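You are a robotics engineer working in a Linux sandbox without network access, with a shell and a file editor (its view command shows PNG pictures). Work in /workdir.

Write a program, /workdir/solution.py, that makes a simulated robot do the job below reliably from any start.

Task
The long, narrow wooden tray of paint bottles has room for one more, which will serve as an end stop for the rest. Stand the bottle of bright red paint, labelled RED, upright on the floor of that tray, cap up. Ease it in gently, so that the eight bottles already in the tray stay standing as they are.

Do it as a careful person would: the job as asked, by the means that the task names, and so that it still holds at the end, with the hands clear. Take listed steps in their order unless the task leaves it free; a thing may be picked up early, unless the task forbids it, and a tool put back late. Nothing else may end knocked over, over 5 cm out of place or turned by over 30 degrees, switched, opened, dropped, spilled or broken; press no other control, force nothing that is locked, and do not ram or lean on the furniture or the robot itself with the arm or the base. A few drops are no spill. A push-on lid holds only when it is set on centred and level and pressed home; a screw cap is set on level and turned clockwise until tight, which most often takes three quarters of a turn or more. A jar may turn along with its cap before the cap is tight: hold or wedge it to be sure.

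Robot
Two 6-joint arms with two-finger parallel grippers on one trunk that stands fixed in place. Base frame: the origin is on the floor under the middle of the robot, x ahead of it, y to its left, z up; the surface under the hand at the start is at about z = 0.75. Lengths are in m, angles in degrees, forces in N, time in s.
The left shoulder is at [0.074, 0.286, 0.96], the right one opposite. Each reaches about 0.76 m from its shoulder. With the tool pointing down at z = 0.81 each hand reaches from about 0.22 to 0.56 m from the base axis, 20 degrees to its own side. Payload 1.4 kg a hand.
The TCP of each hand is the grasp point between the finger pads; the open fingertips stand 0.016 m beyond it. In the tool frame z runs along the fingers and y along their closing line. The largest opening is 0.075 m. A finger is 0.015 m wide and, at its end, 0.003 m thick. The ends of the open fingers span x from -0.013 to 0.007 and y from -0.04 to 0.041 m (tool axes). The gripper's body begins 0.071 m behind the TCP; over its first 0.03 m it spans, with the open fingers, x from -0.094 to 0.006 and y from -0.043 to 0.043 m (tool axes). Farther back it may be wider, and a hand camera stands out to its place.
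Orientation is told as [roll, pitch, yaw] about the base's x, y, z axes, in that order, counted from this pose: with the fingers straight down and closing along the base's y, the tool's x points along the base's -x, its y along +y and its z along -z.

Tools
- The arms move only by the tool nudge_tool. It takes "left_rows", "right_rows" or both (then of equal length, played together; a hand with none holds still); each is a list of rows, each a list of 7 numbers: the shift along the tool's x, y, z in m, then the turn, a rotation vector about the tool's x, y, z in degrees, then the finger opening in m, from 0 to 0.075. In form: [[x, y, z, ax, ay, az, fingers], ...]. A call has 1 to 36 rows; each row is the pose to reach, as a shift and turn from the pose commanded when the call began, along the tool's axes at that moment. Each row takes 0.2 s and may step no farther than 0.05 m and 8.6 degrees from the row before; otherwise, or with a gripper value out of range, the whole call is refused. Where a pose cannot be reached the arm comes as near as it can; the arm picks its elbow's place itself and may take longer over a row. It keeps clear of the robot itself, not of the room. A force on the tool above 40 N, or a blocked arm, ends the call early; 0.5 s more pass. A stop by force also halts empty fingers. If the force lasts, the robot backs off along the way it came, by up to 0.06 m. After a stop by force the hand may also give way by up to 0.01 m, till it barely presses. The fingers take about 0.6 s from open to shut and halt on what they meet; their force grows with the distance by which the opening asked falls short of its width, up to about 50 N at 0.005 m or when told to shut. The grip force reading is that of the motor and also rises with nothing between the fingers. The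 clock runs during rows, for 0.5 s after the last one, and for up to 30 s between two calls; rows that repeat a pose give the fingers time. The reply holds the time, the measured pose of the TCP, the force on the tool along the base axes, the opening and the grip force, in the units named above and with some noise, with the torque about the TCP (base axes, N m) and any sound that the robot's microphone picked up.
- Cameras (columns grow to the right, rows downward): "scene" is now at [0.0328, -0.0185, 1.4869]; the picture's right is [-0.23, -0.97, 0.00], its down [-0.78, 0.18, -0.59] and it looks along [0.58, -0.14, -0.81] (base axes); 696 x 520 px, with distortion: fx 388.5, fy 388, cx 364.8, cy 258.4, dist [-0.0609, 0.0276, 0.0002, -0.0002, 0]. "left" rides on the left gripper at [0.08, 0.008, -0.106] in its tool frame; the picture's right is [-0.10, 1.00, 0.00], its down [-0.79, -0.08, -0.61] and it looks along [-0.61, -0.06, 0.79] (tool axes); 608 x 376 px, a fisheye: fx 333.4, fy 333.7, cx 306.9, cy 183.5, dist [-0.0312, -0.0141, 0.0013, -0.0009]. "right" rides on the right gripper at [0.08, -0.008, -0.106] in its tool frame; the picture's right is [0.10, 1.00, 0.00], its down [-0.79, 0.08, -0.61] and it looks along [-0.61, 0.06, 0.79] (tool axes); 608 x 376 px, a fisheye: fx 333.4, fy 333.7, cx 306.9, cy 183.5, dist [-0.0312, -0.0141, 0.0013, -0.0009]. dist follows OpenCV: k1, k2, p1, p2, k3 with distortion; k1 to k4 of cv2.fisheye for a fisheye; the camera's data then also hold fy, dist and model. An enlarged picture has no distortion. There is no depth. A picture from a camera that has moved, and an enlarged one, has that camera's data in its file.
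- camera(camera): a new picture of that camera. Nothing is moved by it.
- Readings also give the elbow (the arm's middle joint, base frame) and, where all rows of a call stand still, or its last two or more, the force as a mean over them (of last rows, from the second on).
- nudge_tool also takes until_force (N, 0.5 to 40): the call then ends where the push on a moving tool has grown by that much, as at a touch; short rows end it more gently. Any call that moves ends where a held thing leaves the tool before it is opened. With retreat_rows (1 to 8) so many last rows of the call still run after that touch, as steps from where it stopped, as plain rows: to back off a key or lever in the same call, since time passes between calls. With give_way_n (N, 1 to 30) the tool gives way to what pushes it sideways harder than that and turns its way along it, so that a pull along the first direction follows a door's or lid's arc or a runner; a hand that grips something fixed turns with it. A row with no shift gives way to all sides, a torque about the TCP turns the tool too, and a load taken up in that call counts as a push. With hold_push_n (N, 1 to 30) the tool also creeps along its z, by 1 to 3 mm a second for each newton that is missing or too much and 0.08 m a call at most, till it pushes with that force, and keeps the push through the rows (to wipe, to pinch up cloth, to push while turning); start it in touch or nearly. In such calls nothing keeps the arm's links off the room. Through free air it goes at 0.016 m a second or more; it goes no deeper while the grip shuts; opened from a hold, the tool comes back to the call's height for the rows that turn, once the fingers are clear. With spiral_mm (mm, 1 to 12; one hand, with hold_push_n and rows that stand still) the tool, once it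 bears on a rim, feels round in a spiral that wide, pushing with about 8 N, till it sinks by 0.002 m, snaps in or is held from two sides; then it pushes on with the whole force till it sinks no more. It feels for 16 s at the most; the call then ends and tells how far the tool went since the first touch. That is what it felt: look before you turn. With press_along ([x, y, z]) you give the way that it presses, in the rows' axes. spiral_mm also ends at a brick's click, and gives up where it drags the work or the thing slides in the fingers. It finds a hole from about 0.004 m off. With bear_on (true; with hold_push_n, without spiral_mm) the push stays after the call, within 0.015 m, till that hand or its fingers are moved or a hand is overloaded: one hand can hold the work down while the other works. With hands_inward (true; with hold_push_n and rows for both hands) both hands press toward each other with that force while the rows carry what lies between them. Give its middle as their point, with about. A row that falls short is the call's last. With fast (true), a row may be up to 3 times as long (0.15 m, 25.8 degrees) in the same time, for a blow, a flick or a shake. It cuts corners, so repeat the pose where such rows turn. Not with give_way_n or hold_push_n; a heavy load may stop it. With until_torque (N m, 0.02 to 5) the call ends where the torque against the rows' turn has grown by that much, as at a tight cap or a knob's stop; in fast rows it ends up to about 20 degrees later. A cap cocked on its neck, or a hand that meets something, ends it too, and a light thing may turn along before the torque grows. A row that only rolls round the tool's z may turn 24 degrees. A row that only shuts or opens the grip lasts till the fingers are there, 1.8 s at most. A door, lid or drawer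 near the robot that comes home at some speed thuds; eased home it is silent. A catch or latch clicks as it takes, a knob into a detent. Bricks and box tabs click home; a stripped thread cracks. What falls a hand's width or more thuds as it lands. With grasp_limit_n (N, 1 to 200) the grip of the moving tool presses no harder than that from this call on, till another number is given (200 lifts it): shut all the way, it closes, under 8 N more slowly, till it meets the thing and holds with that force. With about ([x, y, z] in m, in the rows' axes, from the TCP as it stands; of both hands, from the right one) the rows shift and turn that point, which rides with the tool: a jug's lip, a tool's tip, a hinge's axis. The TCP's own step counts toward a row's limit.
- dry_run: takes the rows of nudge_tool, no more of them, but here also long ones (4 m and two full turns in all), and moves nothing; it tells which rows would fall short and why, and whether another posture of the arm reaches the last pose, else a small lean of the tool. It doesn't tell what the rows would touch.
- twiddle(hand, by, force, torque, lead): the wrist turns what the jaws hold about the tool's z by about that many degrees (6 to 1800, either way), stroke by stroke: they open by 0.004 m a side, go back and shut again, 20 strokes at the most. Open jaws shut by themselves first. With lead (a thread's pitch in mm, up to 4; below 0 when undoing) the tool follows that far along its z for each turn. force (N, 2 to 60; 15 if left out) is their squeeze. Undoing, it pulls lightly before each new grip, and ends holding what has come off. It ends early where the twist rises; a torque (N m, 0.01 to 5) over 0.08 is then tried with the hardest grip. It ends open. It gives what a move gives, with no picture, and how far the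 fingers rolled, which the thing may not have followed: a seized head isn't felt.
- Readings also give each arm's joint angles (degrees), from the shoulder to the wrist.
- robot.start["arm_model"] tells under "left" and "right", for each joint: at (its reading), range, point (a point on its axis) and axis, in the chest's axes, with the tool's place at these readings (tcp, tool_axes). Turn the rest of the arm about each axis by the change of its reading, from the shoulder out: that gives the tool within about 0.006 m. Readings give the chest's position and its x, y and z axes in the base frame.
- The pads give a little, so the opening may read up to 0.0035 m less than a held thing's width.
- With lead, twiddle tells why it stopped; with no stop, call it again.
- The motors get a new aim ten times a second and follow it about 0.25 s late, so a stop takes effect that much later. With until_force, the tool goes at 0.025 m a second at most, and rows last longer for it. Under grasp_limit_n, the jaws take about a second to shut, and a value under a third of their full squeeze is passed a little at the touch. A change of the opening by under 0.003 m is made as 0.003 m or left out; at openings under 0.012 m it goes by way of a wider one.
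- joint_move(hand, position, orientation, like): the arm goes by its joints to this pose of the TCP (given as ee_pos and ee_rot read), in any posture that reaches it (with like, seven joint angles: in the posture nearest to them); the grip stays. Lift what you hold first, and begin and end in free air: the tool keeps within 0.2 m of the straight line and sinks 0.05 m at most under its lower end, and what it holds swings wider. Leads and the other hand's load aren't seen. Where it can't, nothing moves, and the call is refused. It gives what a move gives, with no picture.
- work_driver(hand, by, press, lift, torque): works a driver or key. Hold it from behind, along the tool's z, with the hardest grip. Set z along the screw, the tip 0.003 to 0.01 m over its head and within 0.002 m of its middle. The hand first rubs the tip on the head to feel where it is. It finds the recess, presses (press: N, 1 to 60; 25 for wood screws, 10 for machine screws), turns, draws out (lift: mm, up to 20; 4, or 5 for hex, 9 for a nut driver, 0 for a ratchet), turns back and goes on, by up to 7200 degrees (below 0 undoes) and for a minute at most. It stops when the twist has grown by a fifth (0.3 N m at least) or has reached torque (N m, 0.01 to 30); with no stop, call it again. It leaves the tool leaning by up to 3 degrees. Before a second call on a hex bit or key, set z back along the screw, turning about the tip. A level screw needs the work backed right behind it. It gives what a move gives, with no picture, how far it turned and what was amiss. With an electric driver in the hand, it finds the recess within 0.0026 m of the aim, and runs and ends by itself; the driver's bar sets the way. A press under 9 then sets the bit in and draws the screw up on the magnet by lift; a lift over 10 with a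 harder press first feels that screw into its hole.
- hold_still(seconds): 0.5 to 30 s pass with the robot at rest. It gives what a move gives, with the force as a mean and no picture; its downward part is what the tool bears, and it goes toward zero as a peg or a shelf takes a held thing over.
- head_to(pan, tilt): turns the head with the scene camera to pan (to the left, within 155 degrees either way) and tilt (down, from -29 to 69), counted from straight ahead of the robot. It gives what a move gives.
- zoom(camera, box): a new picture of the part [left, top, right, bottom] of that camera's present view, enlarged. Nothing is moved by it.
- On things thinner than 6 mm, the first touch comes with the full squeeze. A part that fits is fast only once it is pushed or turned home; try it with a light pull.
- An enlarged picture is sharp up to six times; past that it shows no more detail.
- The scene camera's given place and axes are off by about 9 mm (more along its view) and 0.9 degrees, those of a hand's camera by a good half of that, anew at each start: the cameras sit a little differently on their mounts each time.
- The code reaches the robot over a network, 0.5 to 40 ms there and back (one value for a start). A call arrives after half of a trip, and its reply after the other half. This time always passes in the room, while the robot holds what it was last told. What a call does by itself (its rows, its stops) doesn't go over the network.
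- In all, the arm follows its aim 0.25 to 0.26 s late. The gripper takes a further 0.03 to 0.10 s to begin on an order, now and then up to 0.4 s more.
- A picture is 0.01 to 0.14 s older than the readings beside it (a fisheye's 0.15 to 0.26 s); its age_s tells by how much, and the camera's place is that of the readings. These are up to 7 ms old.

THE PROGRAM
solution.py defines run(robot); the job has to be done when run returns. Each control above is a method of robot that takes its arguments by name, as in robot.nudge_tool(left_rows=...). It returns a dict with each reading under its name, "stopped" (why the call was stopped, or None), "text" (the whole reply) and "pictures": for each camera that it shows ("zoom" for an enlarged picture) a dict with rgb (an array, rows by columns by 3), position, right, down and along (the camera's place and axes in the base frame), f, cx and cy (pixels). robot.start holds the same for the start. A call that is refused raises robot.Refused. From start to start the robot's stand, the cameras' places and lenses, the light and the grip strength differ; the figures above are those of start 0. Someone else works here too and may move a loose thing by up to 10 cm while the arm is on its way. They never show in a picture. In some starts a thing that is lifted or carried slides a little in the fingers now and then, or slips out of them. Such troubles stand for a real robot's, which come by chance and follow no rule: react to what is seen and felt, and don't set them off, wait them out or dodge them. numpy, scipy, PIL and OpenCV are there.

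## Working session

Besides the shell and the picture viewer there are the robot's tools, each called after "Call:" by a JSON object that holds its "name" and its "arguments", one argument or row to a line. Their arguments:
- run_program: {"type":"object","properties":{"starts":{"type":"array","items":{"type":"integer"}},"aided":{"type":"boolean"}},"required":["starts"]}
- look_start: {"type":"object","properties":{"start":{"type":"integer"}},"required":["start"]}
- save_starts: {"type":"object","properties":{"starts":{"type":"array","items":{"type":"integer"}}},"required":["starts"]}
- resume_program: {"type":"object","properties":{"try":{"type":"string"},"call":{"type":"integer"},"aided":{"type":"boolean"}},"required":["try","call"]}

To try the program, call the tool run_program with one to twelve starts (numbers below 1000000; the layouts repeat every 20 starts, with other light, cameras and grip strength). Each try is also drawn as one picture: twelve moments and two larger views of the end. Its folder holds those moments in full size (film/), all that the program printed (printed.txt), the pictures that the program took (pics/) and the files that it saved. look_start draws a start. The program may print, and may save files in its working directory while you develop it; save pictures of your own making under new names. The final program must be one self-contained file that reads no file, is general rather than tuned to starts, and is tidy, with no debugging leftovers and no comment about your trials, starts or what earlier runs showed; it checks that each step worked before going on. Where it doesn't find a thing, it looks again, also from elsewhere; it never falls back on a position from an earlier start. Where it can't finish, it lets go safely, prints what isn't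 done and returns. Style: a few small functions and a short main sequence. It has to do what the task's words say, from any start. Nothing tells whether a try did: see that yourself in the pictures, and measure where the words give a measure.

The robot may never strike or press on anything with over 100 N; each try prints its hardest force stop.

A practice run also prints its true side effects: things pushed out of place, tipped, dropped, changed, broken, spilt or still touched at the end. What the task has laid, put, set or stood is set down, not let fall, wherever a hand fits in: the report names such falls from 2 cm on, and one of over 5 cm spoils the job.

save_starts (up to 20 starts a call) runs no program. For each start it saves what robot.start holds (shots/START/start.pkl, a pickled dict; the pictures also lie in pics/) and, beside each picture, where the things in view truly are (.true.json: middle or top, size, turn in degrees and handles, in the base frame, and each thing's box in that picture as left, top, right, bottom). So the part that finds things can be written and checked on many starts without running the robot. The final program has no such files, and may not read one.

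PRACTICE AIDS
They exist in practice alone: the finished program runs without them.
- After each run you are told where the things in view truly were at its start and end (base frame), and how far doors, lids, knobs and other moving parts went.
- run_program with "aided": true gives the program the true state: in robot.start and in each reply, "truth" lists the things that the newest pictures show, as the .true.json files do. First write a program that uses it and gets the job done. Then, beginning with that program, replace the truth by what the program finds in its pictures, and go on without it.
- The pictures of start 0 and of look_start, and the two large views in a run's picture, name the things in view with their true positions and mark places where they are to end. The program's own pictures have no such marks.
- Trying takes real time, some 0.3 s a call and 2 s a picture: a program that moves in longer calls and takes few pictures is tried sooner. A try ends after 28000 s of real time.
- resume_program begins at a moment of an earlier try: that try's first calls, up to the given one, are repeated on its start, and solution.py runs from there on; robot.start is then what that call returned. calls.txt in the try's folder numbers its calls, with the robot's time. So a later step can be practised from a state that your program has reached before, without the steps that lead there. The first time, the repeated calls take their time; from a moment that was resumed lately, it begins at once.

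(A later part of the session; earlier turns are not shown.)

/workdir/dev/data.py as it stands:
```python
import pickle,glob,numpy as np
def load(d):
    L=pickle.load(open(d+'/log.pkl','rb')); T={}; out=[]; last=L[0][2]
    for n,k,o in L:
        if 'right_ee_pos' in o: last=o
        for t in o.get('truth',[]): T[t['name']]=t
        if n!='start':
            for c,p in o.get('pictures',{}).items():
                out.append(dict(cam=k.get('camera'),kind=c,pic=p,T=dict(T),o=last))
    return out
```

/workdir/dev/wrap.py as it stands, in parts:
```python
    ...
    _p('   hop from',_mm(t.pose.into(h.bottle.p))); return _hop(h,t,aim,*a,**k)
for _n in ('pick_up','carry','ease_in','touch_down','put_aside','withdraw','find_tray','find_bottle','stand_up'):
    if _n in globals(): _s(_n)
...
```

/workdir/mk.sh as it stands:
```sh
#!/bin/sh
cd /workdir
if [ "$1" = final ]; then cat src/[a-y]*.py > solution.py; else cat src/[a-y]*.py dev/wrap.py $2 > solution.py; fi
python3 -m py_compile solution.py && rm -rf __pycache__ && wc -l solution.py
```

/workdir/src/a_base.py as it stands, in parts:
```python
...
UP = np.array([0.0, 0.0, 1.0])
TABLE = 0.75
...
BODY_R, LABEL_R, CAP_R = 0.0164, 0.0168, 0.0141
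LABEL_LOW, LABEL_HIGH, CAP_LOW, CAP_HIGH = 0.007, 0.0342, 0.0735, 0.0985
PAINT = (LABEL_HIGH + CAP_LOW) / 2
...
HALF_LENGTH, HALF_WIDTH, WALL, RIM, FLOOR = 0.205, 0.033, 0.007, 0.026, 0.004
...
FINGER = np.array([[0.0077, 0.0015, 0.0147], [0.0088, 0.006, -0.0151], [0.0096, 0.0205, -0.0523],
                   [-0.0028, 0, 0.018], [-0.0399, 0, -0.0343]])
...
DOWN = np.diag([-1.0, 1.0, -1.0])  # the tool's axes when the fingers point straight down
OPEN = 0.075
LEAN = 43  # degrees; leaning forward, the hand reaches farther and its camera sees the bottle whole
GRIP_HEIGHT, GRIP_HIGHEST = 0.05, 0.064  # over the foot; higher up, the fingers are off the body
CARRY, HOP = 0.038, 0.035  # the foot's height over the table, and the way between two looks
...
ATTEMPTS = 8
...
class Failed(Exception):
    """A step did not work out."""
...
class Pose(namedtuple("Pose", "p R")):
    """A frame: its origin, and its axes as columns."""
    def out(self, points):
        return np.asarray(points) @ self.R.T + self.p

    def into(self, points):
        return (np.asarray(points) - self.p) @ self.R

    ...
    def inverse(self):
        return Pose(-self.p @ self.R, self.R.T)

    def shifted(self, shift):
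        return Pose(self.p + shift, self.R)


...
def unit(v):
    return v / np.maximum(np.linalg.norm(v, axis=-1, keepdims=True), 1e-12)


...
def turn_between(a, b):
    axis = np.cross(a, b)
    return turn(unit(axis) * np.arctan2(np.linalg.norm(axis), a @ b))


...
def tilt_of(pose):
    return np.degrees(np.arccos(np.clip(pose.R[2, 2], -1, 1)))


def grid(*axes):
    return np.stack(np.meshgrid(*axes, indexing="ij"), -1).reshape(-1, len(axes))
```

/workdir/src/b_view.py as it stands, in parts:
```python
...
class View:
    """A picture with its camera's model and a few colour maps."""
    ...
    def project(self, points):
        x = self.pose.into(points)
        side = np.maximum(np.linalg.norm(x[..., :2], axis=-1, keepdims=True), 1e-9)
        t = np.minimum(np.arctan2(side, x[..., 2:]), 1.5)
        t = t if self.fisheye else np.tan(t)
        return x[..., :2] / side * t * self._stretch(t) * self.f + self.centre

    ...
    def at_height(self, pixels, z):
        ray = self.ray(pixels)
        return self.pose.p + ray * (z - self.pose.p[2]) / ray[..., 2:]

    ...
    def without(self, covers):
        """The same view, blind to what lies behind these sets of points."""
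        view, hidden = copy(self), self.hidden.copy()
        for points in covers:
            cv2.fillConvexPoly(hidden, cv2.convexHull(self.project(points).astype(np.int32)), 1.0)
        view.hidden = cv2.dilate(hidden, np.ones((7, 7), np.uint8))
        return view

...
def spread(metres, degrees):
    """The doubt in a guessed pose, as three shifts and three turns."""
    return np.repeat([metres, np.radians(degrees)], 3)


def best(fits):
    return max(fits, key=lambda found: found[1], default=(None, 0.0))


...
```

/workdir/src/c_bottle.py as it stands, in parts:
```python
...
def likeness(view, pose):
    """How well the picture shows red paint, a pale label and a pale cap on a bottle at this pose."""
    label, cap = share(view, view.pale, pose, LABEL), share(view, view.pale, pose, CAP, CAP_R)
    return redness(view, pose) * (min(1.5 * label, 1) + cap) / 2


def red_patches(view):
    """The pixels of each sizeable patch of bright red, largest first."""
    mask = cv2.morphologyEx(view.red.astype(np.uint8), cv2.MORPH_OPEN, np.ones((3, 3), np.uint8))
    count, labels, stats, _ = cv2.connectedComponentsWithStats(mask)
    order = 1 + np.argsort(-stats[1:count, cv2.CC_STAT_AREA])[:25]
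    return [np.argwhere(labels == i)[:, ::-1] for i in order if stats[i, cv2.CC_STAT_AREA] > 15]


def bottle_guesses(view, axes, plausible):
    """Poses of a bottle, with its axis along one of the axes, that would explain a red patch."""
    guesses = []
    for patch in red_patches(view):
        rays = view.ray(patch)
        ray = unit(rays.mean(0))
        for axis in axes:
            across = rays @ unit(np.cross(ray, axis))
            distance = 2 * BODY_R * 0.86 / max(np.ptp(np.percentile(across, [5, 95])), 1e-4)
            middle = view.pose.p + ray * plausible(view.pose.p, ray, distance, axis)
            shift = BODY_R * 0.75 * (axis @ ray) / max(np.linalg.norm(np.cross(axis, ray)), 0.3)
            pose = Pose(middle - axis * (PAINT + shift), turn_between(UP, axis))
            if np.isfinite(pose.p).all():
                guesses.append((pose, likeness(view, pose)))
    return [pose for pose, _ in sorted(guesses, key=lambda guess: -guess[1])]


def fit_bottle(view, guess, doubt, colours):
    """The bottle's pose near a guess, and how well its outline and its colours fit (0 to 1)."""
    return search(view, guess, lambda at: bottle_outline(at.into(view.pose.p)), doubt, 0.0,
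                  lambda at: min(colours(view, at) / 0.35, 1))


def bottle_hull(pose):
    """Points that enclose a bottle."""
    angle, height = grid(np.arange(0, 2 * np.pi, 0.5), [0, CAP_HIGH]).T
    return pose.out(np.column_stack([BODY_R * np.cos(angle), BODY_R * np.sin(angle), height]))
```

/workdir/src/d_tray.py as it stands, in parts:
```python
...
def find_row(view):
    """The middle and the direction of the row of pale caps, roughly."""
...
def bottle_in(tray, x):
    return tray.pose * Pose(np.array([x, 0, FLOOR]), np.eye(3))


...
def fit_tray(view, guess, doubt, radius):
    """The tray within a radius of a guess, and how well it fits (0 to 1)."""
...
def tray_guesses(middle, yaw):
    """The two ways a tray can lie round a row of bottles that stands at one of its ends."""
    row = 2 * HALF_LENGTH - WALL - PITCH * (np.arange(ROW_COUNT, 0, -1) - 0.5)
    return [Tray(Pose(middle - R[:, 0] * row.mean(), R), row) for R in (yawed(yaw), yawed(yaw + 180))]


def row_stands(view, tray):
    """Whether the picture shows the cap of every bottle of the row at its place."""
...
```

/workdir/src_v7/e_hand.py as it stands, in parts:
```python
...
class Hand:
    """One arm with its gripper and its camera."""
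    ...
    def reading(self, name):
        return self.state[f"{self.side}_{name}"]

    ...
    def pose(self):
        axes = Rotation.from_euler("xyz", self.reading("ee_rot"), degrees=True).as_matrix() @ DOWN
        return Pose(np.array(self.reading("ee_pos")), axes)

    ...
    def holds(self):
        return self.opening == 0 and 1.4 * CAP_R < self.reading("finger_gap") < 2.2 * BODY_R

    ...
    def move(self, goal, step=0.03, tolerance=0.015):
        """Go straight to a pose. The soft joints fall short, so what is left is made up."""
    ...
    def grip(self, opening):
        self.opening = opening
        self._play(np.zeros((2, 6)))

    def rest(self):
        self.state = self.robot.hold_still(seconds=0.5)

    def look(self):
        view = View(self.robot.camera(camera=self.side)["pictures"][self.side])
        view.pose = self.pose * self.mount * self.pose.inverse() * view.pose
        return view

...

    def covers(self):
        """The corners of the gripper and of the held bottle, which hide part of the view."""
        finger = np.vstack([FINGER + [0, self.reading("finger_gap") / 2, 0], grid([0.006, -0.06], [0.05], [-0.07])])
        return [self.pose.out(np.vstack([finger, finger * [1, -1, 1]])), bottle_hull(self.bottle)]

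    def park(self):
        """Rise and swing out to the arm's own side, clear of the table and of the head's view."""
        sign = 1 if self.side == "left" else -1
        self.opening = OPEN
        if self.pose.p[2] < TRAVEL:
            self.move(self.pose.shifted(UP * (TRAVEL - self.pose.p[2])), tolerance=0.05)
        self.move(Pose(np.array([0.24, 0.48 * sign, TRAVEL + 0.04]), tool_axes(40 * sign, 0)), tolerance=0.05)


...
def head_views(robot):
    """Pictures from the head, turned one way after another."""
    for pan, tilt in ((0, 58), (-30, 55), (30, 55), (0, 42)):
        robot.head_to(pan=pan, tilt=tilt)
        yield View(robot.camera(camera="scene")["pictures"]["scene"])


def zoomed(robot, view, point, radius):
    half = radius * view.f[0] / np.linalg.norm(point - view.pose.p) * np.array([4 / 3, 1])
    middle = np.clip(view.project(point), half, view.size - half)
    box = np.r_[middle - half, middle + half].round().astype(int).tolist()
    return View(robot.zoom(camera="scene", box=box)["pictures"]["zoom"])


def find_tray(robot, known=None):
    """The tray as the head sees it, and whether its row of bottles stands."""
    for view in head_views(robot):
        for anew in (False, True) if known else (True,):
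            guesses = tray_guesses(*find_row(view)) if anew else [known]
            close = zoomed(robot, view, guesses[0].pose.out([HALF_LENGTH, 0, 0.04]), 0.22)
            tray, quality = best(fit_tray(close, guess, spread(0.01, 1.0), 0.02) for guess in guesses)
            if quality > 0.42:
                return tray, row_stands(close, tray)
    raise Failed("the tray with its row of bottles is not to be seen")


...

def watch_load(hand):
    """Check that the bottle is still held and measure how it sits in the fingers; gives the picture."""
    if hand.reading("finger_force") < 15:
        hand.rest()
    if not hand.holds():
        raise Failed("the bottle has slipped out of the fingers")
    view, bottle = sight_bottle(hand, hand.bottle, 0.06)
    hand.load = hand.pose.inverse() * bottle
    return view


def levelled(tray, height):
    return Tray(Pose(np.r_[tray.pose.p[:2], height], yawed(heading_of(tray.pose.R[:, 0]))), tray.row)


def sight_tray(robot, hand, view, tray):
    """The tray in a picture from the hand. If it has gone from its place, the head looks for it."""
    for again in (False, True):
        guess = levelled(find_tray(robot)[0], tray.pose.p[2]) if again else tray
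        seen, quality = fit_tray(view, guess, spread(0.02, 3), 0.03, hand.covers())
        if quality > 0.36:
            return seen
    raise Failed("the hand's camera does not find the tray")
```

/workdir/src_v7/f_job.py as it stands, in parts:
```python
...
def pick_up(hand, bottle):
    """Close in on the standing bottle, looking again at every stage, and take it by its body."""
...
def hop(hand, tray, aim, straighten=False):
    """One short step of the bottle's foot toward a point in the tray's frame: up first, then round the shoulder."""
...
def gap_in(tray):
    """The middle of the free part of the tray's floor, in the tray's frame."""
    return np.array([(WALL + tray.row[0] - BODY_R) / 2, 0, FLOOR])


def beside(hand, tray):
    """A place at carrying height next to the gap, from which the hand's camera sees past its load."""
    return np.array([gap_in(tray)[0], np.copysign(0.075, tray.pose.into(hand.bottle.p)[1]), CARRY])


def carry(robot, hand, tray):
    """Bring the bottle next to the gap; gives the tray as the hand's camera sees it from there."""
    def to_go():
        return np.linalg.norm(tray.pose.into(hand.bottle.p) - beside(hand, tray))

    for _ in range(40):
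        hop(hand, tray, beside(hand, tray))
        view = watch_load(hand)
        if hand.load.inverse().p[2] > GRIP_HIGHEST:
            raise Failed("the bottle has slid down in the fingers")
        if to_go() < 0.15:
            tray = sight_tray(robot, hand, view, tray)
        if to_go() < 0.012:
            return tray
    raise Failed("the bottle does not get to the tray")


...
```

```bash
cd /workdir && python3 - <<'E'
def sub(f,a,b):
    s=open(f).read(); assert s.count(a)==1,(f,a,s.count(a)); open(f,'w').write(s.replace(a,b))
def between(f,a,b,new):
    s=open(f).read(); i=s.index(a); j=s.index(b,i) if b else len(s); open(f,'w').write(s[:i]+new+s[j:])
between('src/c_bottle.py','def bottle_guesses','def fit_bottle','''def bottle_guesses(view, axis, level=None):
    """Poses of a bottle with this axis that would explain a red patch, likeliest first.

    The distance follows from the level that the bottle stands on, or else from the patch's width.
    """
    guesses = []
    for patch in red_patches(view):
        rays = view.ray(patch)
        ray = unit(rays.mean(0))
        width = np.ptp(np.percentile(rays @ unit(np.cross(ray, axis)), [5, 95])) / 0.86
        distance = 2 * BODY_R / max(width, 1e-4) if level is None else (level + PAINT - view.pose.p[2]) / ray[2]
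        shift = BODY_R * 0.75 * (axis @ ray) / max(np.linalg.norm(np.cross(axis, ray)), 0.3)
        if 0 < distance < 2:
            guesses.append(Pose(view.pose.p + ray * distance - axis * (PAINT + shift), turn_between(UP, axis)))
    return sorted(guesses, key=lambda pose: -likeness(view, pose))


''')
f='src/e_hand.py'
between(f,'def find_tray','def watch_load','''def past_red(view):
    """The head's view, blind to the red bottle, which may hide part of the tray."""
    guesses = bottle_guesses(view, UP, TABLE + FLOOR)[:1]
    return view.without(bottle_hull(guess) for guess in guesses if likeness(view, guess) > 0.2)


def find_tray(robot, known=None):
    """The tray as the head sees it, and whether its row of bottles stands."""
    for view in head_views(robot):
        for anew in (False, True) if known else (True,):
            guesses = tray_guesses(*find_row(past_red(view))) if anew else [known]
            close = past_red(zoomed(robot, view, guesses[0].pose.out([HALF_LENGTH, 0, 0.04]), 0.22))
            tray, quality = best(fit_tray(close, guess, spread(0.01, 1.0), 0.02) for guess in guesses)
            if quality > 0.42:
                return tray, row_stands(close, tray)
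    raise Failed("the tray with its row of bottles is not to be seen")


def find_bottle(robot, tray):
    """The red bottle as the head sees it. The bottles of the row are passed over."""
    level = tray.pose.p[2] + FLOOR

    def guesses(view):
        places = [(guess, tray.pose.into(guess.p)) for guess in bottle_guesses(view, UP, level)]
        return [guess for guess, (x, y, _) in places if abs(y) > HALF_WIDTH or not tray.row[0] < x < 2 * HALF_LENGTH]

    for view in head_views(robot):
        for rough in guesses(view)[:3]:
            close = zoomed(robot, view, rough.out(UP * PAINT), 0.11)
            bottle, quality = best(fit_bottle(close, guess, spread(0.006, 3), likeness) for guess in guesses(close)[:2])
            if quality > 0.42:
                return Pose(close.at_height(close.project(bottle.p), level), bottle.R)
    raise Failed("the red bottle is not to be seen")


def sight_bottle(hand, expected, doubt):
    """A picture from the hand, and the red bottle in it, no farther than doubt from where it is expected."""
    for _ in range(2):
        view = hand.look()
        guesses = [expected] + bottle_guesses(view, expected.R[:, 2])[:1]
        bottle, quality = best(fit_bottle(view, guess, spread(0.015, 6), redness) for guess in guesses)
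        if quality > 0.3 and np.linalg.norm(bottle.out(UP * PAINT) - expected.out(UP * PAINT)) < doubt:
            return view, bottle
        hand.rest()
    raise Failed("the red bottle is not where it was")


''')
sub(f,'''measure how it sits in the fingers; gives the picture."""''','''measure how it sits in the fingers; gives the view past it."""''')
sub(f,'''    hand.load = hand.pose.inverse() * bottle
    return view
''','''    hand.load = hand.pose.inverse() * bottle
    return view.without([hand.hull(), bottle_hull(bottle)])
''')
between(f,'    def covers','    def park','''    def hull(self):
        """Points that enclose the gripper."""
        finger = np.vstack([FINGER + [0, self.reading("finger_gap") / 2, 0], grid([0.006, -0.06], [0.05], [-0.07])])
        return self.pose.out(np.vstack([finger, finger * [1, -1, 1]]))

''')
sub(f,'def sight_tray(robot, hand, view, tray)','def sight_tray(robot, view, tray)')
sub(f,'0.03, hand.covers())','0.03)')
E
cat dev/vt.py; cat > dev/t10.py <<'E'
import sys,glob
sys.path.insert(0,'/workdir/dev')
for f in sorted(glob.glob('/workdir/src/[a-y]*.py')): exec(open(f).read())
import pickle,time
np.set_printoptions(precision=1,suppress=True,linewidth=200)
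for d in sys.argv[1:]:
    L=pickle.load(open(d+'/log.pkl','rb')); T={}; print(d); n=0; known=None
    for i,(c,k,o) in enumerate(L):
        for t in o.get('truth',[]) or []: T[t['name']]=t
        if c=='camera' and k['camera']=='scene': view=View(o['pictures']['scene'])
        if c=='zoom':
            z=View(o['pictures']['zoom']); w=k['box'][2]-k['box'][0]
            red=np.array(T['red paint bottle']['centre']); br=np.array(T['brown paint bottle']['centre'])
            if np.linalg.norm(red-br)>.07 and known: continue
            if w>210:
                n+=1
                if n>5: break
                pv=past_red(view); pz=past_red(z)
                G=tray_guesses(*find_row(pv))
                F=[fit_tray(pz,g,spread(.01,1),.02) for g in G+([known] if known else [])]
                tr,q=best(F); known=known or tr
                lv=tr.pose.p[2]+FLOOR
                gs=bottle_guesses(z,UP,lv)[:2]
                B=[fit_bottle(z,g,spread(.006,3),likeness) for g in gs]
                print(i,'hid',pv.hidden.sum(),pz.hidden.sum(),[round(float(f[1]),2) for f in F],'err',(bottle_in(tr,tr.row[0]).p-br+[0,0,.043])*1000,row_stands(pz,tr),[(round(float(likeness(z,g)),2),round(float(b[1]),2),tr.pose.into(b[0].p)*1000) for g,b in zip(gs,B)])
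            else:
                gs=bottle_guesses(z,UP,lv)[:2]
                B=[fit_bottle(z,g,spread(.006,3),likeness) for g in gs]
                print(i,'   bottle',[(round(float(likeness(z,b[0])),2),round(float(b[1]),2),tr.pose.into(b[0].p)*1000,round(tilt_of(b[0]),1)) for g,b in zip(gs,B)])
E
time python3 dev/t10.py runs/007_start2{0,1,2,5} 2>&1 | cut -c1-220 | head -70
```

```text
import sys,glob,time
sys.path.insert(0,'/workdir/dev')
for f in sorted(glob.glob('/workdir/src/[a-y]*.py')): exec(open(f).read())
from data import load; from mont import mont
np.set_printoptions(precision=1,suppress=True,linewidth=170)
def dots(pic,view,items,s=2,crop=None):
    im=cv2.resize(np.ascontiguousarray(pic['rgb'][...,::-1]),None,fx=s,fy=s,interpolation=cv2.INTER_CUBIC)
    im=(255*(im/255.)**.8).astype(np.uint8)
    for pose,ol,col in items:
        for u in view.project(pose.out(ol[:,:3])):
            if abs(u).max()<5000: cv2.circle(im,tuple(np.round(((u+.5)*s-.5)*4).astype(int)),5,col,-1,cv2.LINE_AA,2)
    if crop is not None:
        c=(np.array(crop[:2])*s).astype(int); h=int(crop[2]*s); im=np.pad(im,((h,h),(h,h),(0,0)))[c[1]:c[1]+2*h,c[0]:c[0]+2*h]
    return im
def toolpose(o): return Pose(np.array(o['right_ee_pos']),Rotation.from_euler('xyz',o['right_ee_rot'],degrees=True).as_matrix()@np.diag([-1.,1,-1]))
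runs/007_start20
Traceback (most recent call last):
  File "/workdir/dev/t10.py", line 27, in <module>
    gs=bottle_guesses(z,UP,lv)[:2]
                           ^^
NameError: name 'lv' is not defined
real	0m0.464s
user	0m0.522s
sys	0m0.073s
```

```bash
cd /workdir && sed -i 's/if w>210:/if w*np.linalg.norm(view.at_height(np.array(k["box"]).reshape(2,2).mean(0),.79)-view.pose.p)\/view.f[0]>.44:/' dev/t10.py && time python3 dev/t10.py runs/007_start2{0,1,2,5} 2>&1 | cut -c1-220 | head -70
```

```text
runs/007_start20
7 hid 770.0 0.0 [0.61, 0.16] err [-3.   3.6 11.1] True []
76 hid 677.0 5185.0 [0.65, 0.15, 0.65] err [-2.4  4.3  9.8] True [(0.95, 0.73, array([38.9,  3.2, 26.3]))]
79    bottle [(0.95, 0.71, array([40.2,  2.2, 21.6]), np.float64(2.0))]
runs/007_start21
6 hid 864.0 0.0 [0.6, 0.17] err [-3.8 18.7 -8. ] True []
80 hid 811.0 5698.0 [0.61, 0.13, 0.65] err [  4.4  23.9 -19.7] True [(0.93, 0.72, array([36.2,  3.7, 24.5]))]
81 hid 811.0 5420.0 [0.62, 0.04, 0.62] err [-4.5 18.4 -7.4] True [(0.89, 0.68, array([41.2,  2.9, 21.8]))]
94 hid 822.0 5276.0 [0.62, 0.09, 0.63] err [  4.1  23.7 -19.4] True [(0.93, 0.72, array([36. ,  3.8, 24.6]))]
107 hid 810.0 5290.0 [0.62, 0.04, 0.64] err [  4.   23.8 -19.4] True [(0.92, 0.73, array([36.1,  3.7, 24.6]))]
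runs/007_start22
6 hid 1096.0 0.0 [0.64, 0.17] err [19.  -0.2  3.4] True []
78 hid 1130.0 5985.0 [0.66, 0.19, 0.66] err [19.7  0.2  2.5] True [(0.89, 0.76, array([33.3,  3.9, 22.2]))]
79 hid 1130.0 6014.0 [0.66, 0.19, 0.66] err [19.6  0.3  2.6] True [(0.9, 0.75, array([33.3,  3.8, 22.2]))]
82 hid 1501.0 8984.0 [0.06, 0.1, 0.6] err [ 9.1 -9.4 -5.6] False [(0.98, 0.77, array([32.8,  3.3, 21.7]))]
83 hid 1501.0 8173.0 [0.32, 0.09, 0.62] err [ 8.8 -9.5 -5.3] False [(0.96, 0.76, array([32.9,  3.3, 21.8]))]
runs/007_start25
7 hid 751.0 0.0 [0.64, 0.17] err [-14.6  10.7   6. ] True []
132 hid 759.0 6024.0 [0.64, 0.1, 0.65] err [-18.9   7.7  11.6] True [(0.86, 0.62, array([39.6,  2.1, 20.3]))]
133 hid 759.0 5828.0 [0.66, 0.19, 0.65] err [-6.  17.4 -6.2] True [(0.9, 0.73, array([33. ,  2.4, 23.2]))]
140    bottle [(0.93, 0.7, array([25.1,  2.7, 18.6]), np.float64(1.0))]
172 hid 717.0 5354.0 [0.71, 0.22, 0.71] err [-6.8 16.2 -5.6] True [(0.92, 0.75, array([22.5, -8.7, 22.3]))]
175    bottle [(0.99, 0.72, array([24.2, -9.6, 17.7]), np.float64(1.4))]
real	0m32.715s
user	0m32.612s
sys	0m0.321s
```

```bash
cd /workdir && python3 - <<'E'
def sub(f,a,b):
    s=open(f).read(); assert s.count(a)==1,(f,a,s.count(a)); open(f,'w').write(s.replace(a,b))
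def between(f,a,b,new):
    s=open(f).read(); i=s.index(a); j=s.index(b,i) if b else len(s); open(f,'w').write(s[:i]+new+s[j:])
f='src/f_job.py'
between(f,'def carry(',None,'''def in_gap(tray, point):
    """Whether a point lies within the walls of the tray's free part, seen from above."""
    x, y, _ = tray.pose.into(point)
    return WALL + BODY_R / 2 < x < tray.row[0] - BODY_R and abs(y) < HALF_WIDTH - WALL - BODY_R / 2


def over_tray(tray, point):
    """Whether a bottle with its foot at this point would come down on any part of the tray."""
    x, y, _ = tray.pose.into(point)
    return -BODY_R < x < 2 * HALF_LENGTH + BODY_R and abs(y) < HALF_WIDTH + BODY_R


def step(hand, tray, aim, straighten=False):
    """Hop toward the aim and look at the load; gives the view."""
    if hand.load.inverse().p[2] > GRIP_HIGHEST and not over_tray(tray, hand.bottle.p):
        raise Failed("the bottle has slid down in the fingers")
    hop(hand, tray, aim, straighten)
    return watch_load(hand)


def carry(robot, hand, tray):
    """Bring the bottle next to the gap; gives the tray as the hand's camera sees it from there."""
    def to_go():
        return np.linalg.norm(tray.pose.into(hand.bottle.p) - beside(hand, tray))

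    for _ in range(40):
        view = step(hand, tray, beside(hand, tray))
        if to_go() < 0.15:
            tray = sight_tray(robot, view, tray)
        if to_go() < 0.012:
            return tray
    raise Failed("the bottle does not get to the tray")


def touch_down(hand, level):
    """Lower the hand bit by bit until it no longer follows.

    High over the expected level a stall is likelier the joints' friction, so it has to last longer there.
    """
    start, stalls = hand.pose, 0
    for _ in range(25):
        height = hand.pose.p[2]
        hand.move(start.shifted(UP * (height - 0.004 - start.p[2])))
        stalls = stalls + 1 if height - hand.pose.p[2] < 0.0015 else 0
        if stalls >= (2 if hand.bottle.p[2] < level + 0.008 else 5):
            return


def ease_in(hand, tray):
    """Bring the bottle over the gap and down onto the tray's floor."""
    sinking = False
    for _ in range(30):
        off = tray.pose.into(hand.bottle.p) - gap_in(tray)
        lined_up = (np.abs(off[:2]) < ([0.014, 0.008] if sinking else [0.006, 0.004])).all()
        sinking = lined_up or (in_gap(tray, hand.bottle.p) and off[2] < RIM / 2)
        if sinking and off[2] < 0.007:
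            touch_down(hand, tray.pose.out(gap_in(tray))[2])
            return
        view = step(hand, tray, gap_in(tray) + UP * (0.003 if sinking else CARRY - FLOOR), True)
        tray = fit_tray(view, tray, spread(0.0025, 0.3), 0.0)[0]
    raise Failed("the bottle does not go down into the gap")


def put_down(hand, tray):
    """Set a bottle that is still held down where it is, or beside the tray if it is over a wall."""
    if over_tray(tray, hand.bottle.p) and not in_gap(tray, hand.bottle.p):
        for _ in range(3):
            hop(hand, tray, beside(hand, tray))
    touch_down(hand, tray.pose.p[2] + FLOOR)
    hand.grip(AJAR)


def clear_away(left, right, tray):
    """Let go safely of whatever is held, draw the fingers back along their length and park both arms."""
    if right.holds():
        put_down(right, tray)
    if right.opening == 0:
        right.grip(AJAR)
    if right.pose.p[2] < TABLE + CAP_HIGH + 0.03:
        right.move(right.pose.shifted(-0.08 * right.pose.R[:, 2]), 0.015, 0.03)
    left.park()
    right.park()


def run(robot):
    left, right = Hand(robot, "left"), Hand(robot, "right")
    tray, near, level = None, None, np.inf
    for attempt in range(ATTEMPTS + 1):
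        try:
            clear_away(left, right, near)
            tray, row_standing = find_tray(robot, tray)
            bottle = find_bottle(robot, tray)
            if in_gap(tray, bottle.p) and tilt_of(bottle) < 10:
                print("The red bottle stands in the tray." if row_standing else
                      "The red bottle stands in the tray, but not all of the others stand as they did.")
                return
            if attempt < ATTEMPTS:
                near = levelled(tray, TABLE)
                pick_up(right, bottle)
                level = min(level, right.bottle.p[2])
                near = carry(robot, right, levelled(tray, level))
                ease_in(right, near)
                right.grip(AJAR)
        except (Failed, robot.Refused) as trouble:
            print(f"Attempt {attempt + 1}: {trouble}")
    print("Not done: the red bottle does not stand in the tray.")
''')
sub('src/a_base.py','OPEN = 0.075\n','OPEN, AJAR = 0.075, 0.055\n')
sub('dev/wrap.py',"'put_aside','withdraw',","'put_down','clear_away',")
E
sed -n 1,45p src/f_job.py | head -5; ./mk.sh
```

```text
# ---------------------------------------------------------------- the steps of the job

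def pick_up(hand, bottle):
    """Close in on the standing bottle, looking again at every stage, and take it by its body."""
    heading = heading_of(bottle.p - SHOULDER)
840 solution.py
```

Call:
{"name": "run_program", "arguments": {
  "starts": [30,31,32,33,34,35],
  "aided": true
}}

```text
start 30: the program ran to its end; ended at 70 s after 78 calls; force stops 0; side effects: none; picture: runs/008_start30/film.png
truly, at the start (base frame, m): red paint bottle middle [0.476, -0.324, 0.793], turned 111.0 degrees; bottle tray top [0.53, 0.247, 0.754], turned -135.0 degrees; rubber stamp middle [0.226, -0.693, 0.913], turned -125.0 degrees; rose window painting middle [0.379, -0.424, 0.758], turned -138.0 degrees; short dotting tool middle [0.496, -0.526, 0.754], turned -17.0 degrees; brown paint flip lid middle [0.451, 0.169, 0.849], turned to -0.0 degrees (shut 0.0, open 150.0); brown paint bottle cap middle [0.451, 0.168, 0.836], turned -135.0 degrees; red paint flip lid middle [0.476, -0.324, 0.845], turned to -0.0 degrees (shut 0.0, open 150.0); black paint flip lid middle [0.48, 0.198, 0.849], turned to -0.0 degrees (shut 0.0, open 150.0); mount-board title card middle [0.124, -0.76, 0.881], turned -139.0 degrees; red paint bottle cap middle [0.476, -0.324, 0.832], turned 111.0 degrees; yellow paint flip lid middle [0.55, -0.396, 0.845], turned to -0.0 degrees (shut 0.0, open 150.0); brown paint bottle middle [0.451, 0.168, 0.797], turned -135.0 degrees; black paint bottle cap middle [0.48, 0.197, 0.836], turned -135.0 degrees; yellow paint bottle cap middle [0.55, -0.397, 0.832], turned -178.0 degrees; orange-tipped pen cap middle [0.471, -0.361, 0.755], turned 119.0 degrees
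truly, at the end (base frame, m): red paint bottle middle [0.414, 0.131, 0.797], turned 167.0 degrees; rubber stamp middle [0.226, -0.693, 0.913], turned -125.0 degrees; rose window painting middle [0.379, -0.424, 0.758], turned -138.0 degrees; mount-board title card middle [0.124, -0.76, 0.881], turned -139.0 degrees; yellow paint flip lid middle [0.55, -0.396, 0.845], turned to -0.0 degrees (shut 0.0, open 150.0); short dotting tool middle [0.496, -0.526, 0.754], turned -17.0 degrees; orange-tipped pen cap middle [0.469, -0.362, 0.755], turned 120.0 degrees; orange-tipped pen middle [0.439, -0.315, 0.755], turned 121.0 degrees; yellow paint bottle cap middle [0.55, -0.397, 0.832], turned -178.0 degrees; ink pad lid middle [0.215, -0.823, 0.894], turned to -0.0 degrees (shut 0.0, open 175.0); ink pad middle [0.216, -0.824, 0.886], turned -135.0 degrees; card drawer middle [0.179, -0.767, 0.771], slid to 0.0 (shut 0.0, open 0.24); yellow paint bottle middle [0.55, -0.397, 0.793], turned -178.0 degrees; teal paint flip lid middle [0.571, -0.33, 0.845], turned to -0.0 degrees (shut 0.0, open 150.0); white paint flip lid middle [0.509, 0.227, 0.849], turned to -0.0 degrees (shut 0.0, open 150.0); black paint flip lid middle [0.48, 0.198, 0.849], turned to -0.0 degrees (shut 0.0, open 150.0)
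truly, parts that move: brown paint flip lid turns from 0 (shut) to 150 (open) degrees: -0 at the start, -0 to -0 on the way, -0 at the end; red paint flip lid turns from 0 (shut) to 150 (open) degrees: -0 at the start, -0 to -0 on the way, -0 at the end; black paint flip lid turns from 0 (shut) to 150 (open) degrees: -0 at the start, -0 to -0 on the way, -0 at the end; yellow paint flip lid turns from 0 (shut) to 150 (open) degrees: -0 at the start, -0 to -0 on the way, -0 at the end; ink pad lid turns from 0 (shut) to 175 (open) degrees: -0 at the start, -0 to -0 on the way, -0 at the end; card drawer slides from 0 (shut) to 240 (open) mm: 0 at the start, 0 to 0 on the way, 0 at the end; teal paint flip lid turns from 0 (shut) to 150 (open) degrees: -0 at the start, -0 to -0 on the way, -0 at the end; white paint flip lid turns from 0 (shut) to 150 (open) degrees: -0 at the start, -0 to -0 on the way, -0 at the end
The red bottle stands in the tray.

start 31: the program ran to its end; ended at 68 s after 80 calls; force stops 0; side effects: none; picture: runs/008_start31/film.png
truly, at the start (base frame, m): red paint bottle middle [0.476, -0.253, 0.793], turned 111.0 degrees; bottle tray top [0.53, 0.318, 0.754], turned -135.0 degrees; brown paint flip lid middle [0.451, 0.239, 0.849], turned to -0.0 degrees (shut 0.0, open 150.0); brown paint bottle cap middle [0.451, 0.239, 0.836], turned -135.0 degrees; rubber stamp middle [0.226, -0.622, 0.913], turned -125.0 degrees; black paint flip lid middle [0.48, 0.268, 0.849], turned to -0.0 degrees (shut 0.0, open 150.0); black paint bottle cap middle [0.48, 0.268, 0.836], turned -135.0 degrees; brown paint bottle middle [0.451, 0.239, 0.797], turned -135.0 degrees; black paint bottle middle [0.48, 0.268, 0.797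], turned -135.0 degrees; white paint flip lid middle [0.509, 0.297, 0.849], turned to -0.0 degrees (shut 0.0, open 150.0); white paint bottle cap middle [0.509, 0.297, 0.836], turned -135.0 degrees; short dotting tool middle [0.496, -0.455, 0.754], turned -17.0 degrees; rose window painting middle [0.379, -0.353, 0.758], turned -138.0 degrees; white paint bottle middle [0.509, 0.297, 0.797], turned -135.0 degrees; pink paint bottle cap middle [0.538, 0.326, 0.836], turned -135.0 degrees; pink paint bottle middle [0.538, 0.326, 0.797], turned -135.0 degrees
truly, at the end (base frame, m): red paint bottle middle [0.415, 0.208, 0.797], turned 164.0 degrees; rubber stamp middle [0.226, -0.622, 0.913], turned -125.0 degrees; mount-board title card middle [0.124, -0.689, 0.881], turned -139.0 degrees; ink pad lid middle [0.215, -0.753, 0.894], turned to -0.0 degrees (shut 0.0, open 175.0); ink pad middle [0.216, -0.753, 0.886], turned -135.0 degrees; rose window painting middle [0.379, -0.353, 0.758], turned -138.0 degrees; card drawer middle [0.179, -0.697, 0.771], slid to 0.0 (shut 0.0, open 0.24); short dotting tool middle [0.496, -0.455, 0.754], turned -17.0 degrees; black paint flip lid middle [0.48, 0.268, 0.849], turned to -0.0 degrees (shut 0.0, open 150.0); brown paint flip lid middle [0.451, 0.239, 0.849], turned to -0.0 degrees (shut 0.0, open 150.0); red paint flip lid middle [0.415, 0.208, 0.849], turned to -0.0 degrees (shut 0.0, open 150.0); white paint flip lid middle [0.509, 0.297, 0.849], turned to -0.0 degrees (shut 0.0, open 150.0); black paint bottle cap middle [0.48, 0.268, 0.836], turned -135.0 degrees; brown paint bottle cap middle [0.451, 0.239, 0.836], turned -135.0 degrees; red paint bottle cap middle [0.415, 0.208, 0.836], turned 164.0 degrees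; white paint bottle cap middle [0.509, 0.297, 0.836], turned -135.0 degrees
truly, parts that move: brown paint flip lid turns from 0 (shut) to 150 (open) degrees: -0 at the start, -0 to -0 on the way, -0 at the end; black paint flip lid turns from 0 (shut) to 150 (open) degrees: -0 at the start, -0 to -0 on the way, -0 at the end; white paint flip lid turns from 0 (shut) to 150 (open) degrees: -0 at the start, -0 to -0 on the way, -0 at the end; ink pad lid turns from 0 (shut) to 175 (open) degrees: -0 at the start, -0 to -0 on the way, -0 at the end; yellow paint flip lid turns from 0 (shut) to 150 (open) degrees: -0 at the start, -0 to -0 on the way, -0 at the end; card drawer slides from 0 (shut) to 240 (open) mm: 0 at the start, 0 to 0 on the way, 0 at the end; red paint flip lid turns from 0 (shut) to 150 (open) degrees: -0 at the start, -0 to -0 on the way, -0 at the end; teal paint flip lid turns from 0 (shut) to 150 (open) degrees: -0 at the start, -0 to -0 on the way, -0 at the end
The red bottle stands in the tray.

start 32: the program ran to its end; ended at 69 s after 79 calls; force stops 0; side effects: none; picture: runs/008_start32/film.png
truly, at the start (base frame, m): red paint bottle middle [0.44, -0.359, 0.793], turned 111.0 degrees; bottle tray top [0.495, 0.212, 0.754], turned -135.0 degrees; brown paint flip lid middle [0.416, 0.133, 0.849], turned to -0.0 degrees (shut 0.0, open 150.0); brown paint bottle cap middle [0.416, 0.133, 0.836], turned -135.0 degrees; rose window painting middle [0.344, -0.459, 0.758], turned -138.0 degrees; black paint flip lid middle [0.445, 0.162, 0.849], turned to -0.0 degrees (shut 0.0, open 150.0); rubber stamp middle [0.191, -0.728, 0.913], turned -125.0 degrees; black paint bottle cap middle [0.445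, 0.162, 0.836], turned -135.0 degrees; brown paint bottle middle [0.416, 0.133, 0.797], turned -135.0 degrees; red paint flip lid middle [0.441, -0.359, 0.845], turned to -0.0 degrees (shut 0.0, open 150.0); red paint bottle cap middle [0.44, -0.359, 0.832], turned 111.0 degrees; white paint flip lid middle [0.474, 0.191, 0.849], turned to -0.0 degrees (shut 0.0, open 150.0); black paint bottle middle [0.445, 0.162, 0.797], turned -135.0 degrees; white paint bottle cap middle [0.474, 0.191, 0.836], turned -135.0 degrees; yellow paint flip lid middle [0.515, -0.432, 0.845], turned to -0.0 degrees (shut 0.0, open 150.0); orange-tipped pen cap middle [0.436, -0.397, 0.755], turned 119.0 degrees
truly, at the end (base frame, m): red paint bottle middle [0.38, 0.1, 0.797], turned 164.0 degrees; rose window painting middle [0.344, -0.459, 0.758], turned -138.0 degrees; rubber stamp middle [0.191, -0.728, 0.913], turned -125.0 degrees; yellow paint flip lid middle [0.515, -0.432, 0.845], turned to -0.0 degrees (shut 0.0, open 150.0); yellow paint bottle cap middle [0.515, -0.432, 0.832], turned -178.0 degrees; orange-tipped pen middle [0.403, -0.351, 0.755], turned 122.0 degrees; orange-tipped pen cap middle [0.433, -0.397, 0.755], turned 122.0 degrees; short dotting tool middle [0.461, -0.561, 0.754], turned -17.0 degrees; teal paint flip lid middle [0.536, -0.365, 0.845], turned to -0.0 degrees (shut 0.0, open 150.0); yellow paint bottle middle [0.515, -0.432, 0.793], turned -178.0 degrees; teal paint bottle cap middle [0.536, -0.365, 0.832], turned 143.0 degrees; mount-board title card middle [0.088, -0.795, 0.881], turned -139.0 degrees; teal paint bottle middle [0.536, -0.365, 0.793], turned 143.0 degrees; red-tipped pen middle [0.54, -0.513, 0.755], turned 143.0 degrees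; ink pad lid middle [0.18, -0.859, 0.894], turned to -0.0 degrees (shut 0.0, open 175.0); ink pad middle [0.18, -0.859, 0.886], turned -135.0 degrees
truly, parts that move: brown paint flip lid turns from 0 (shut) to 150 (open) degrees: -0 at the start, -0 to -0 on the way, -0 at the end; black paint flip lid turns from 0 (shut) to 150 (open) degrees: -0 at the start, -0 to -0 on the way, -0 at the end; red paint flip lid turns from 0 (shut) to 150 (open) degrees: -0 at the start, -0 to -0 on the way, -0 at the end; white paint flip lid turns from 0 (shut) to 150 (open) degrees: -0 at the start, -0 to -0 on the way, -0 at the end; yellow paint flip lid turns from 0 (shut) to 150 (open) degrees: -0 at the start, -0 to -0 on the way, -0 at the end; teal paint flip lid turns from 0 (shut) to 150 (open) degrees: -0 at the start, -0 to -0 on the way, -0 at the end; pink paint flip lid turns from 0 (shut) to 150 (open) degrees: -0 at the start, -0 to -0 on the way, -0 at the end; purple paint flip lid turns from 0 (shut) to 150 (open) degrees: -0 at the start, -0 to -0 on the way, -0 at the end
The red bottle stands in the tray.

start 33: the program ran to its end; ended at 73 s after 87 calls; force stops 0; side effects: none; picture: runs/008_start33/film.png
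truly, at the start (base frame, m): red paint bottle middle [0.476, -0.324, 0.793], turned 111.0 degrees; bottle tray top [0.53, 0.247, 0.754], turned -135.0 degrees; brown paint flip lid middle [0.451, 0.169, 0.849], turned to -0.0 degrees (shut 0.0, open 150.0); brown paint bottle cap middle [0.451, 0.168, 0.836], turned -135.0 degrees; black paint flip lid middle [0.48, 0.198, 0.849], turned to -0.0 degrees (shut 0.0, open 150.0); black paint bottle cap middle [0.48, 0.197, 0.836], turned -135.0 degrees; rubber stamp middle [0.226, -0.693, 0.913], turned -125.0 degrees; brown paint bottle middle [0.451, 0.168, 0.797], turned -135.0 degrees; white paint flip lid middle [0.509, 0.227, 0.849], turned to -0.0 degrees (shut 0.0, open 150.0); white paint bottle cap middle [0.509, 0.226, 0.836], turned -135.0 degrees; black paint bottle middle [0.48, 0.197, 0.797], turned -135.0 degrees; rose window painting middle [0.379, -0.424, 0.758], turned -138.0 degrees; white paint bottle middle [0.509, 0.226, 0.797], turned -135.0 degrees; short dotting tool middle [0.496, -0.526, 0.754], turned -17.0 degrees; pink paint bottle middle [0.538, 0.255, 0.797], turned -135.0 degrees; bottle tray middle [0.53, 0.247, 0.763], turned -135.0 degrees
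truly, at the end (base frame, m): red paint bottle middle [0.417, 0.134, 0.797], turned 167.0 degrees; rubber stamp middle [0.226, -0.693, 0.913], turned -125.0 degrees; rose window painting middle [0.379, -0.424, 0.758], turned -138.0 degrees; mount-board title card middle [0.124, -0.76, 0.881], turned -139.0 degrees; yellow paint flip lid middle [0.55, -0.396, 0.845], turned to -0.0 degrees (shut 0.0, open 150.0); orange-tipped pen middle [0.434, -0.317, 0.755], turned 118.0 degrees; short dotting tool middle [0.496, -0.526, 0.754], turned -17.0 degrees; orange-tipped pen cap middle [0.467, -0.362, 0.755], turned 117.0 degrees; yellow paint bottle cap middle [0.55, -0.397, 0.832], turned -178.0 degrees; ink pad lid middle [0.215, -0.823, 0.894], turned to -0.0 degrees (shut 0.0, open 175.0); ink pad middle [0.216, -0.824, 0.886], turned -135.0 degrees; card drawer middle [0.179, -0.767, 0.771], slid to 0.0 (shut 0.0, open 0.24); yellow paint bottle middle [0.55, -0.397, 0.793], turned -178.0 degrees; teal paint flip lid middle [0.571, -0.33, 0.845], turned to -0.0 degrees (shut 0.0, open 150.0); teal paint bottle cap middle [0.572, -0.33, 0.832], turned 143.0 degrees; white paint flip lid middle [0.509, 0.226, 0.849], turned to -0.0 degrees (shut 0.0, open 150.0)
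truly, parts that move: brown paint flip lid turns from 0 (shut) to 150 (open) degrees: -0 at the start, -0 to -0 on the way, -0 at the end; black paint flip lid turns from 0 (shut) to 150 (open) degrees: -0 at the start, -0 to -0 on the way, -0 at the end; white paint flip lid turns from 0 (shut) to 150 (open) degrees: -0 at the start, -0 to -0 on the way, -0 at the end; red paint flip lid turns from 0 (shut) to 150 (open) degrees: -0 at the start, -0 to -0 on the way, -0 at the end; yellow paint flip lid turns from 0 (shut) to 150 (open) degrees: -0 at the start, -0 to -0 on the way, -0 at the end; ink pad lid turns from 0 (shut) to 175 (open) degrees: -0 at the start, -0 to -0 on the way, -0 at the end; card drawer slides from 0 (shut) to 240 (open) mm: 0 at the start, 0 to 0 on the way, 0 at the end; teal paint flip lid turns from 0 (shut) to 150 (open) degrees: -0 at the start, -0 to -0 on the way, -0 at the end
The red bottle stands in the tray.

start 34: the program ran to its end; ended at 73 s after 81 calls; force stops 0; side effects: none; picture: runs/008_start34/film.png
truly, at the start (base frame, m): red paint bottle middle [0.476, -0.253, 0.793], turned 111.0 degrees; brown paint flip lid middle [0.451, 0.239, 0.849], turned to -0.0 degrees (shut 0.0, open 150.0); brown paint bottle cap middle [0.451, 0.239, 0.836], turned -135.0 degrees; black paint flip lid middle [0.48, 0.268, 0.849], turned to -0.0 degrees (shut 0.0, open 150.0); black paint bottle cap middle [0.48, 0.268, 0.836], turned -135.0 degrees; brown paint bottle middle [0.451, 0.239, 0.797], turned -135.0 degrees; white paint flip lid middle [0.509, 0.297, 0.849], turned to -0.0 degrees (shut 0.0, open 150.0); black paint bottle middle [0.48, 0.268, 0.797], turned -135.0 degrees; white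 paint bottle cap middle [0.509, 0.297, 0.836], turned -135.0 degrees; red paint flip lid middle [0.476, -0.253, 0.845], turned to -0.0 degrees (shut 0.0, open 150.0); red paint bottle cap middle [0.476, -0.253, 0.832], turned 111.0 degrees; white paint bottle middle [0.509, 0.297, 0.797], turned -135.0 degrees; pink paint flip lid middle [0.538, 0.326, 0.849], turned to -0.0 degrees (shut 0.0, open 150.0); pink paint bottle cap middle [0.538, 0.326, 0.836], turned -135.0 degrees; orange-tipped pen middle [0.443, -0.243, 0.755], turned 119.0 degrees; butterfly painting middle [0.519, -0.099, 0.758], turned -135.0 degrees
truly, at the end (base frame, m): red paint bottle middle [0.414, 0.205, 0.797], turned 160.0 degrees; rubber stamp middle [0.226, -0.622, 0.913], turned -125.0 degrees; mount-board title card middle [0.124, -0.689, 0.881], turned -139.0 degrees; ink pad lid middle [0.215, -0.753, 0.894], turned to -0.0 degrees (shut 0.0, open 175.0); ink pad middle [0.216, -0.753, 0.886], turned -135.0 degrees; rose window painting middle [0.379, -0.353, 0.758], turned -138.0 degrees; card drawer middle [0.179, -0.697, 0.771], slid to 0.0 (shut 0.0, open 0.24); brown paint flip lid middle [0.451, 0.239, 0.849], turned to -0.0 degrees (shut 0.0, open 150.0); black paint flip lid middle [0.48, 0.268, 0.849], turned to -0.0 degrees (shut 0.0, open 150.0); red paint flip lid middle [0.415, 0.205, 0.849], turned to -0.0 degrees (shut 0.0, open 150.0); white paint flip lid middle [0.509, 0.297, 0.849], turned to -0.0 degrees (shut 0.0, open 150.0); brown paint bottle cap middle [0.451, 0.239, 0.836], turned -135.0 degrees; black paint bottle cap middle [0.48, 0.268, 0.836], turned -135.0 degrees; red paint bottle cap middle [0.414, 0.205, 0.836], turned 160.0 degrees; white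 paint bottle cap middle [0.509, 0.297, 0.836], turned -135.0 degrees; pink paint flip lid middle [0.538, 0.326, 0.849], turned to -0.0 degrees (shut 0.0, open 150.0)
truly, parts that move: brown paint flip lid turns from 0 (shut) to 150 (open) degrees: -0 at the start, -0 to -0 on the way, -0 at the end; black paint flip lid turns from 0 (shut) to 150 (open) degrees: -0 at the start, -0 to -0 on the way, -0 at the end; white paint flip lid turns from 0 (shut) to 150 (open) degrees: -0 at the start, -0 to -0 on the way, -0 at the end; red paint flip lid turns from 0 (shut) to 150 (open) degrees: -0 at the start, -0 to -0 on the way, -0 at the end; pink paint flip lid turns from 0 (shut) to 150 (open) degrees: -0 at the start, -0 to -0 on the way, -0 at the end; teal paint flip lid turns from 0 (shut) to 150 (open) degrees: -0 at the start, -0 to -0 on the way, -0 at the end; yellow paint flip lid turns from 0 (shut) to 150 (open) degrees: -0 at the start, -0 to -0 on the way, -0 at the end; card drawer slides from 0 (shut) to 240 (open) mm: 0 at the start, 0 to 0 on the way, 0 at the end
The red bottle stands in the tray.

start 35: the program ran to its end; ended at 67 s after 76 calls; force stops 0; side effects: none; picture: runs/008_start35/film.png
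truly, at the start (base frame, m): red paint bottle middle [0.44, -0.359, 0.793], turned 111.0 degrees; bottle tray top [0.495, 0.212, 0.754], turned -135.0 degrees; brown paint flip lid middle [0.416, 0.133, 0.849], turned to -0.0 degrees (shut 0.0, open 150.0); brown paint bottle cap middle [0.416, 0.133, 0.836], turned -135.0 degrees; black paint flip lid middle [0.445, 0.162, 0.849], turned to -0.0 degrees (shut 0.0, open 150.0); black paint bottle cap middle [0.445, 0.162, 0.836], turned -135.0 degrees; brown paint bottle middle [0.416, 0.133, 0.797], turned -135.0 degrees; black paint bottle middle [0.445, 0.162, 0.797], turned -135.0 degrees; white paint flip lid middle [0.474, 0.191, 0.849], turned to -0.0 degrees (shut 0.0, open 150.0); white paint bottle cap middle [0.474, 0.191, 0.836], turned -135.0 degrees; white paint bottle middle [0.474, 0.191, 0.797], turned -135.0 degrees; pink paint flip lid middle [0.502, 0.22, 0.849], turned to -0.0 degrees (shut 0.0, open 150.0); pink paint bottle cap middle [0.503, 0.22, 0.836], turned -135.0 degrees; pink paint bottle middle [0.503, 0.22, 0.797], turned -135.0 degrees; rubber stamp middle [0.191, -0.728, 0.913], turned -125.0 degrees; bottle tray middle [0.495, 0.212, 0.763], turned -135.0 degrees
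truly, at the end (base frame, m): red paint bottle middle [0.381, 0.093, 0.797], turned 172.0 degrees; rubber stamp middle [0.191, -0.728, 0.913], turned -125.0 degrees; rose window painting middle [0.344, -0.459, 0.758], turned -138.0 degrees; yellow paint flip lid middle [0.515, -0.432, 0.845], turned to -0.0 degrees (shut 0.0, open 150.0); yellow paint bottle cap middle [0.515, -0.432, 0.832], turned -178.0 degrees; orange-tipped pen cap middle [0.435, -0.397, 0.755], turned 118.0 degrees; orange-tipped pen middle [0.407, -0.349, 0.755], turned 118.0 degrees; short dotting tool middle [0.461, -0.561, 0.754], turned -17.0 degrees; teal paint flip lid middle [0.536, -0.365, 0.845], turned to -0.0 degrees (shut 0.0, open 150.0); yellow paint bottle middle [0.515, -0.432, 0.793], turned -178.0 degrees; teal paint bottle cap middle [0.536, -0.365, 0.832], turned 143.0 degrees; mount-board title card middle [0.088, -0.795, 0.881], turned -139.0 degrees; teal paint bottle middle [0.536, -0.365, 0.793], turned 143.0 degrees; red-tipped pen middle [0.54, -0.513, 0.755], turned 143.0 degrees; ink pad lid middle [0.18, -0.859, 0.894], turned to -0.0 degrees (shut 0.0, open 175.0); ink pad middle [0.18, -0.859, 0.886], turned -135.0 degrees
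truly, parts that move: brown paint flip lid turns from 0 (shut) to 150 (open) degrees: -0 at the start, -0 to -0 on the way, -0 at the end; black paint flip lid turns from 0 (shut) to 150 (open) degrees: -0 at the start, -0 to -0 on the way, -0 at the end; white paint flip lid turns from 0 (shut) to 150 (open) degrees: -0 at the start, -0 to -0 on the way, -0 at the end; pink paint flip lid turns from 0 (shut) to 150 (open) degrees: -0 at the start, -0 to -0 on the way, -0 at the end; red paint flip lid turns from 0 (shut) to 150 (open) degrees: -0 at the start, -0 to -0 on the way, -0 at the end; yellow paint flip lid turns from 0 (shut) to 150 (open) degrees: -0 at the start, -0 to -0 on the way, -0 at the end; teal paint flip lid turns from 0 (shut) to 150 (open) degrees: -0 at the start, -0 to -0 on the way, -0 at the end; ink pad lid turns from 0 (shut) to 175 (open) degrees: -0 at the start, -0 to -0 on the way, -0 at the end
The red bottle stands in the tray.
```

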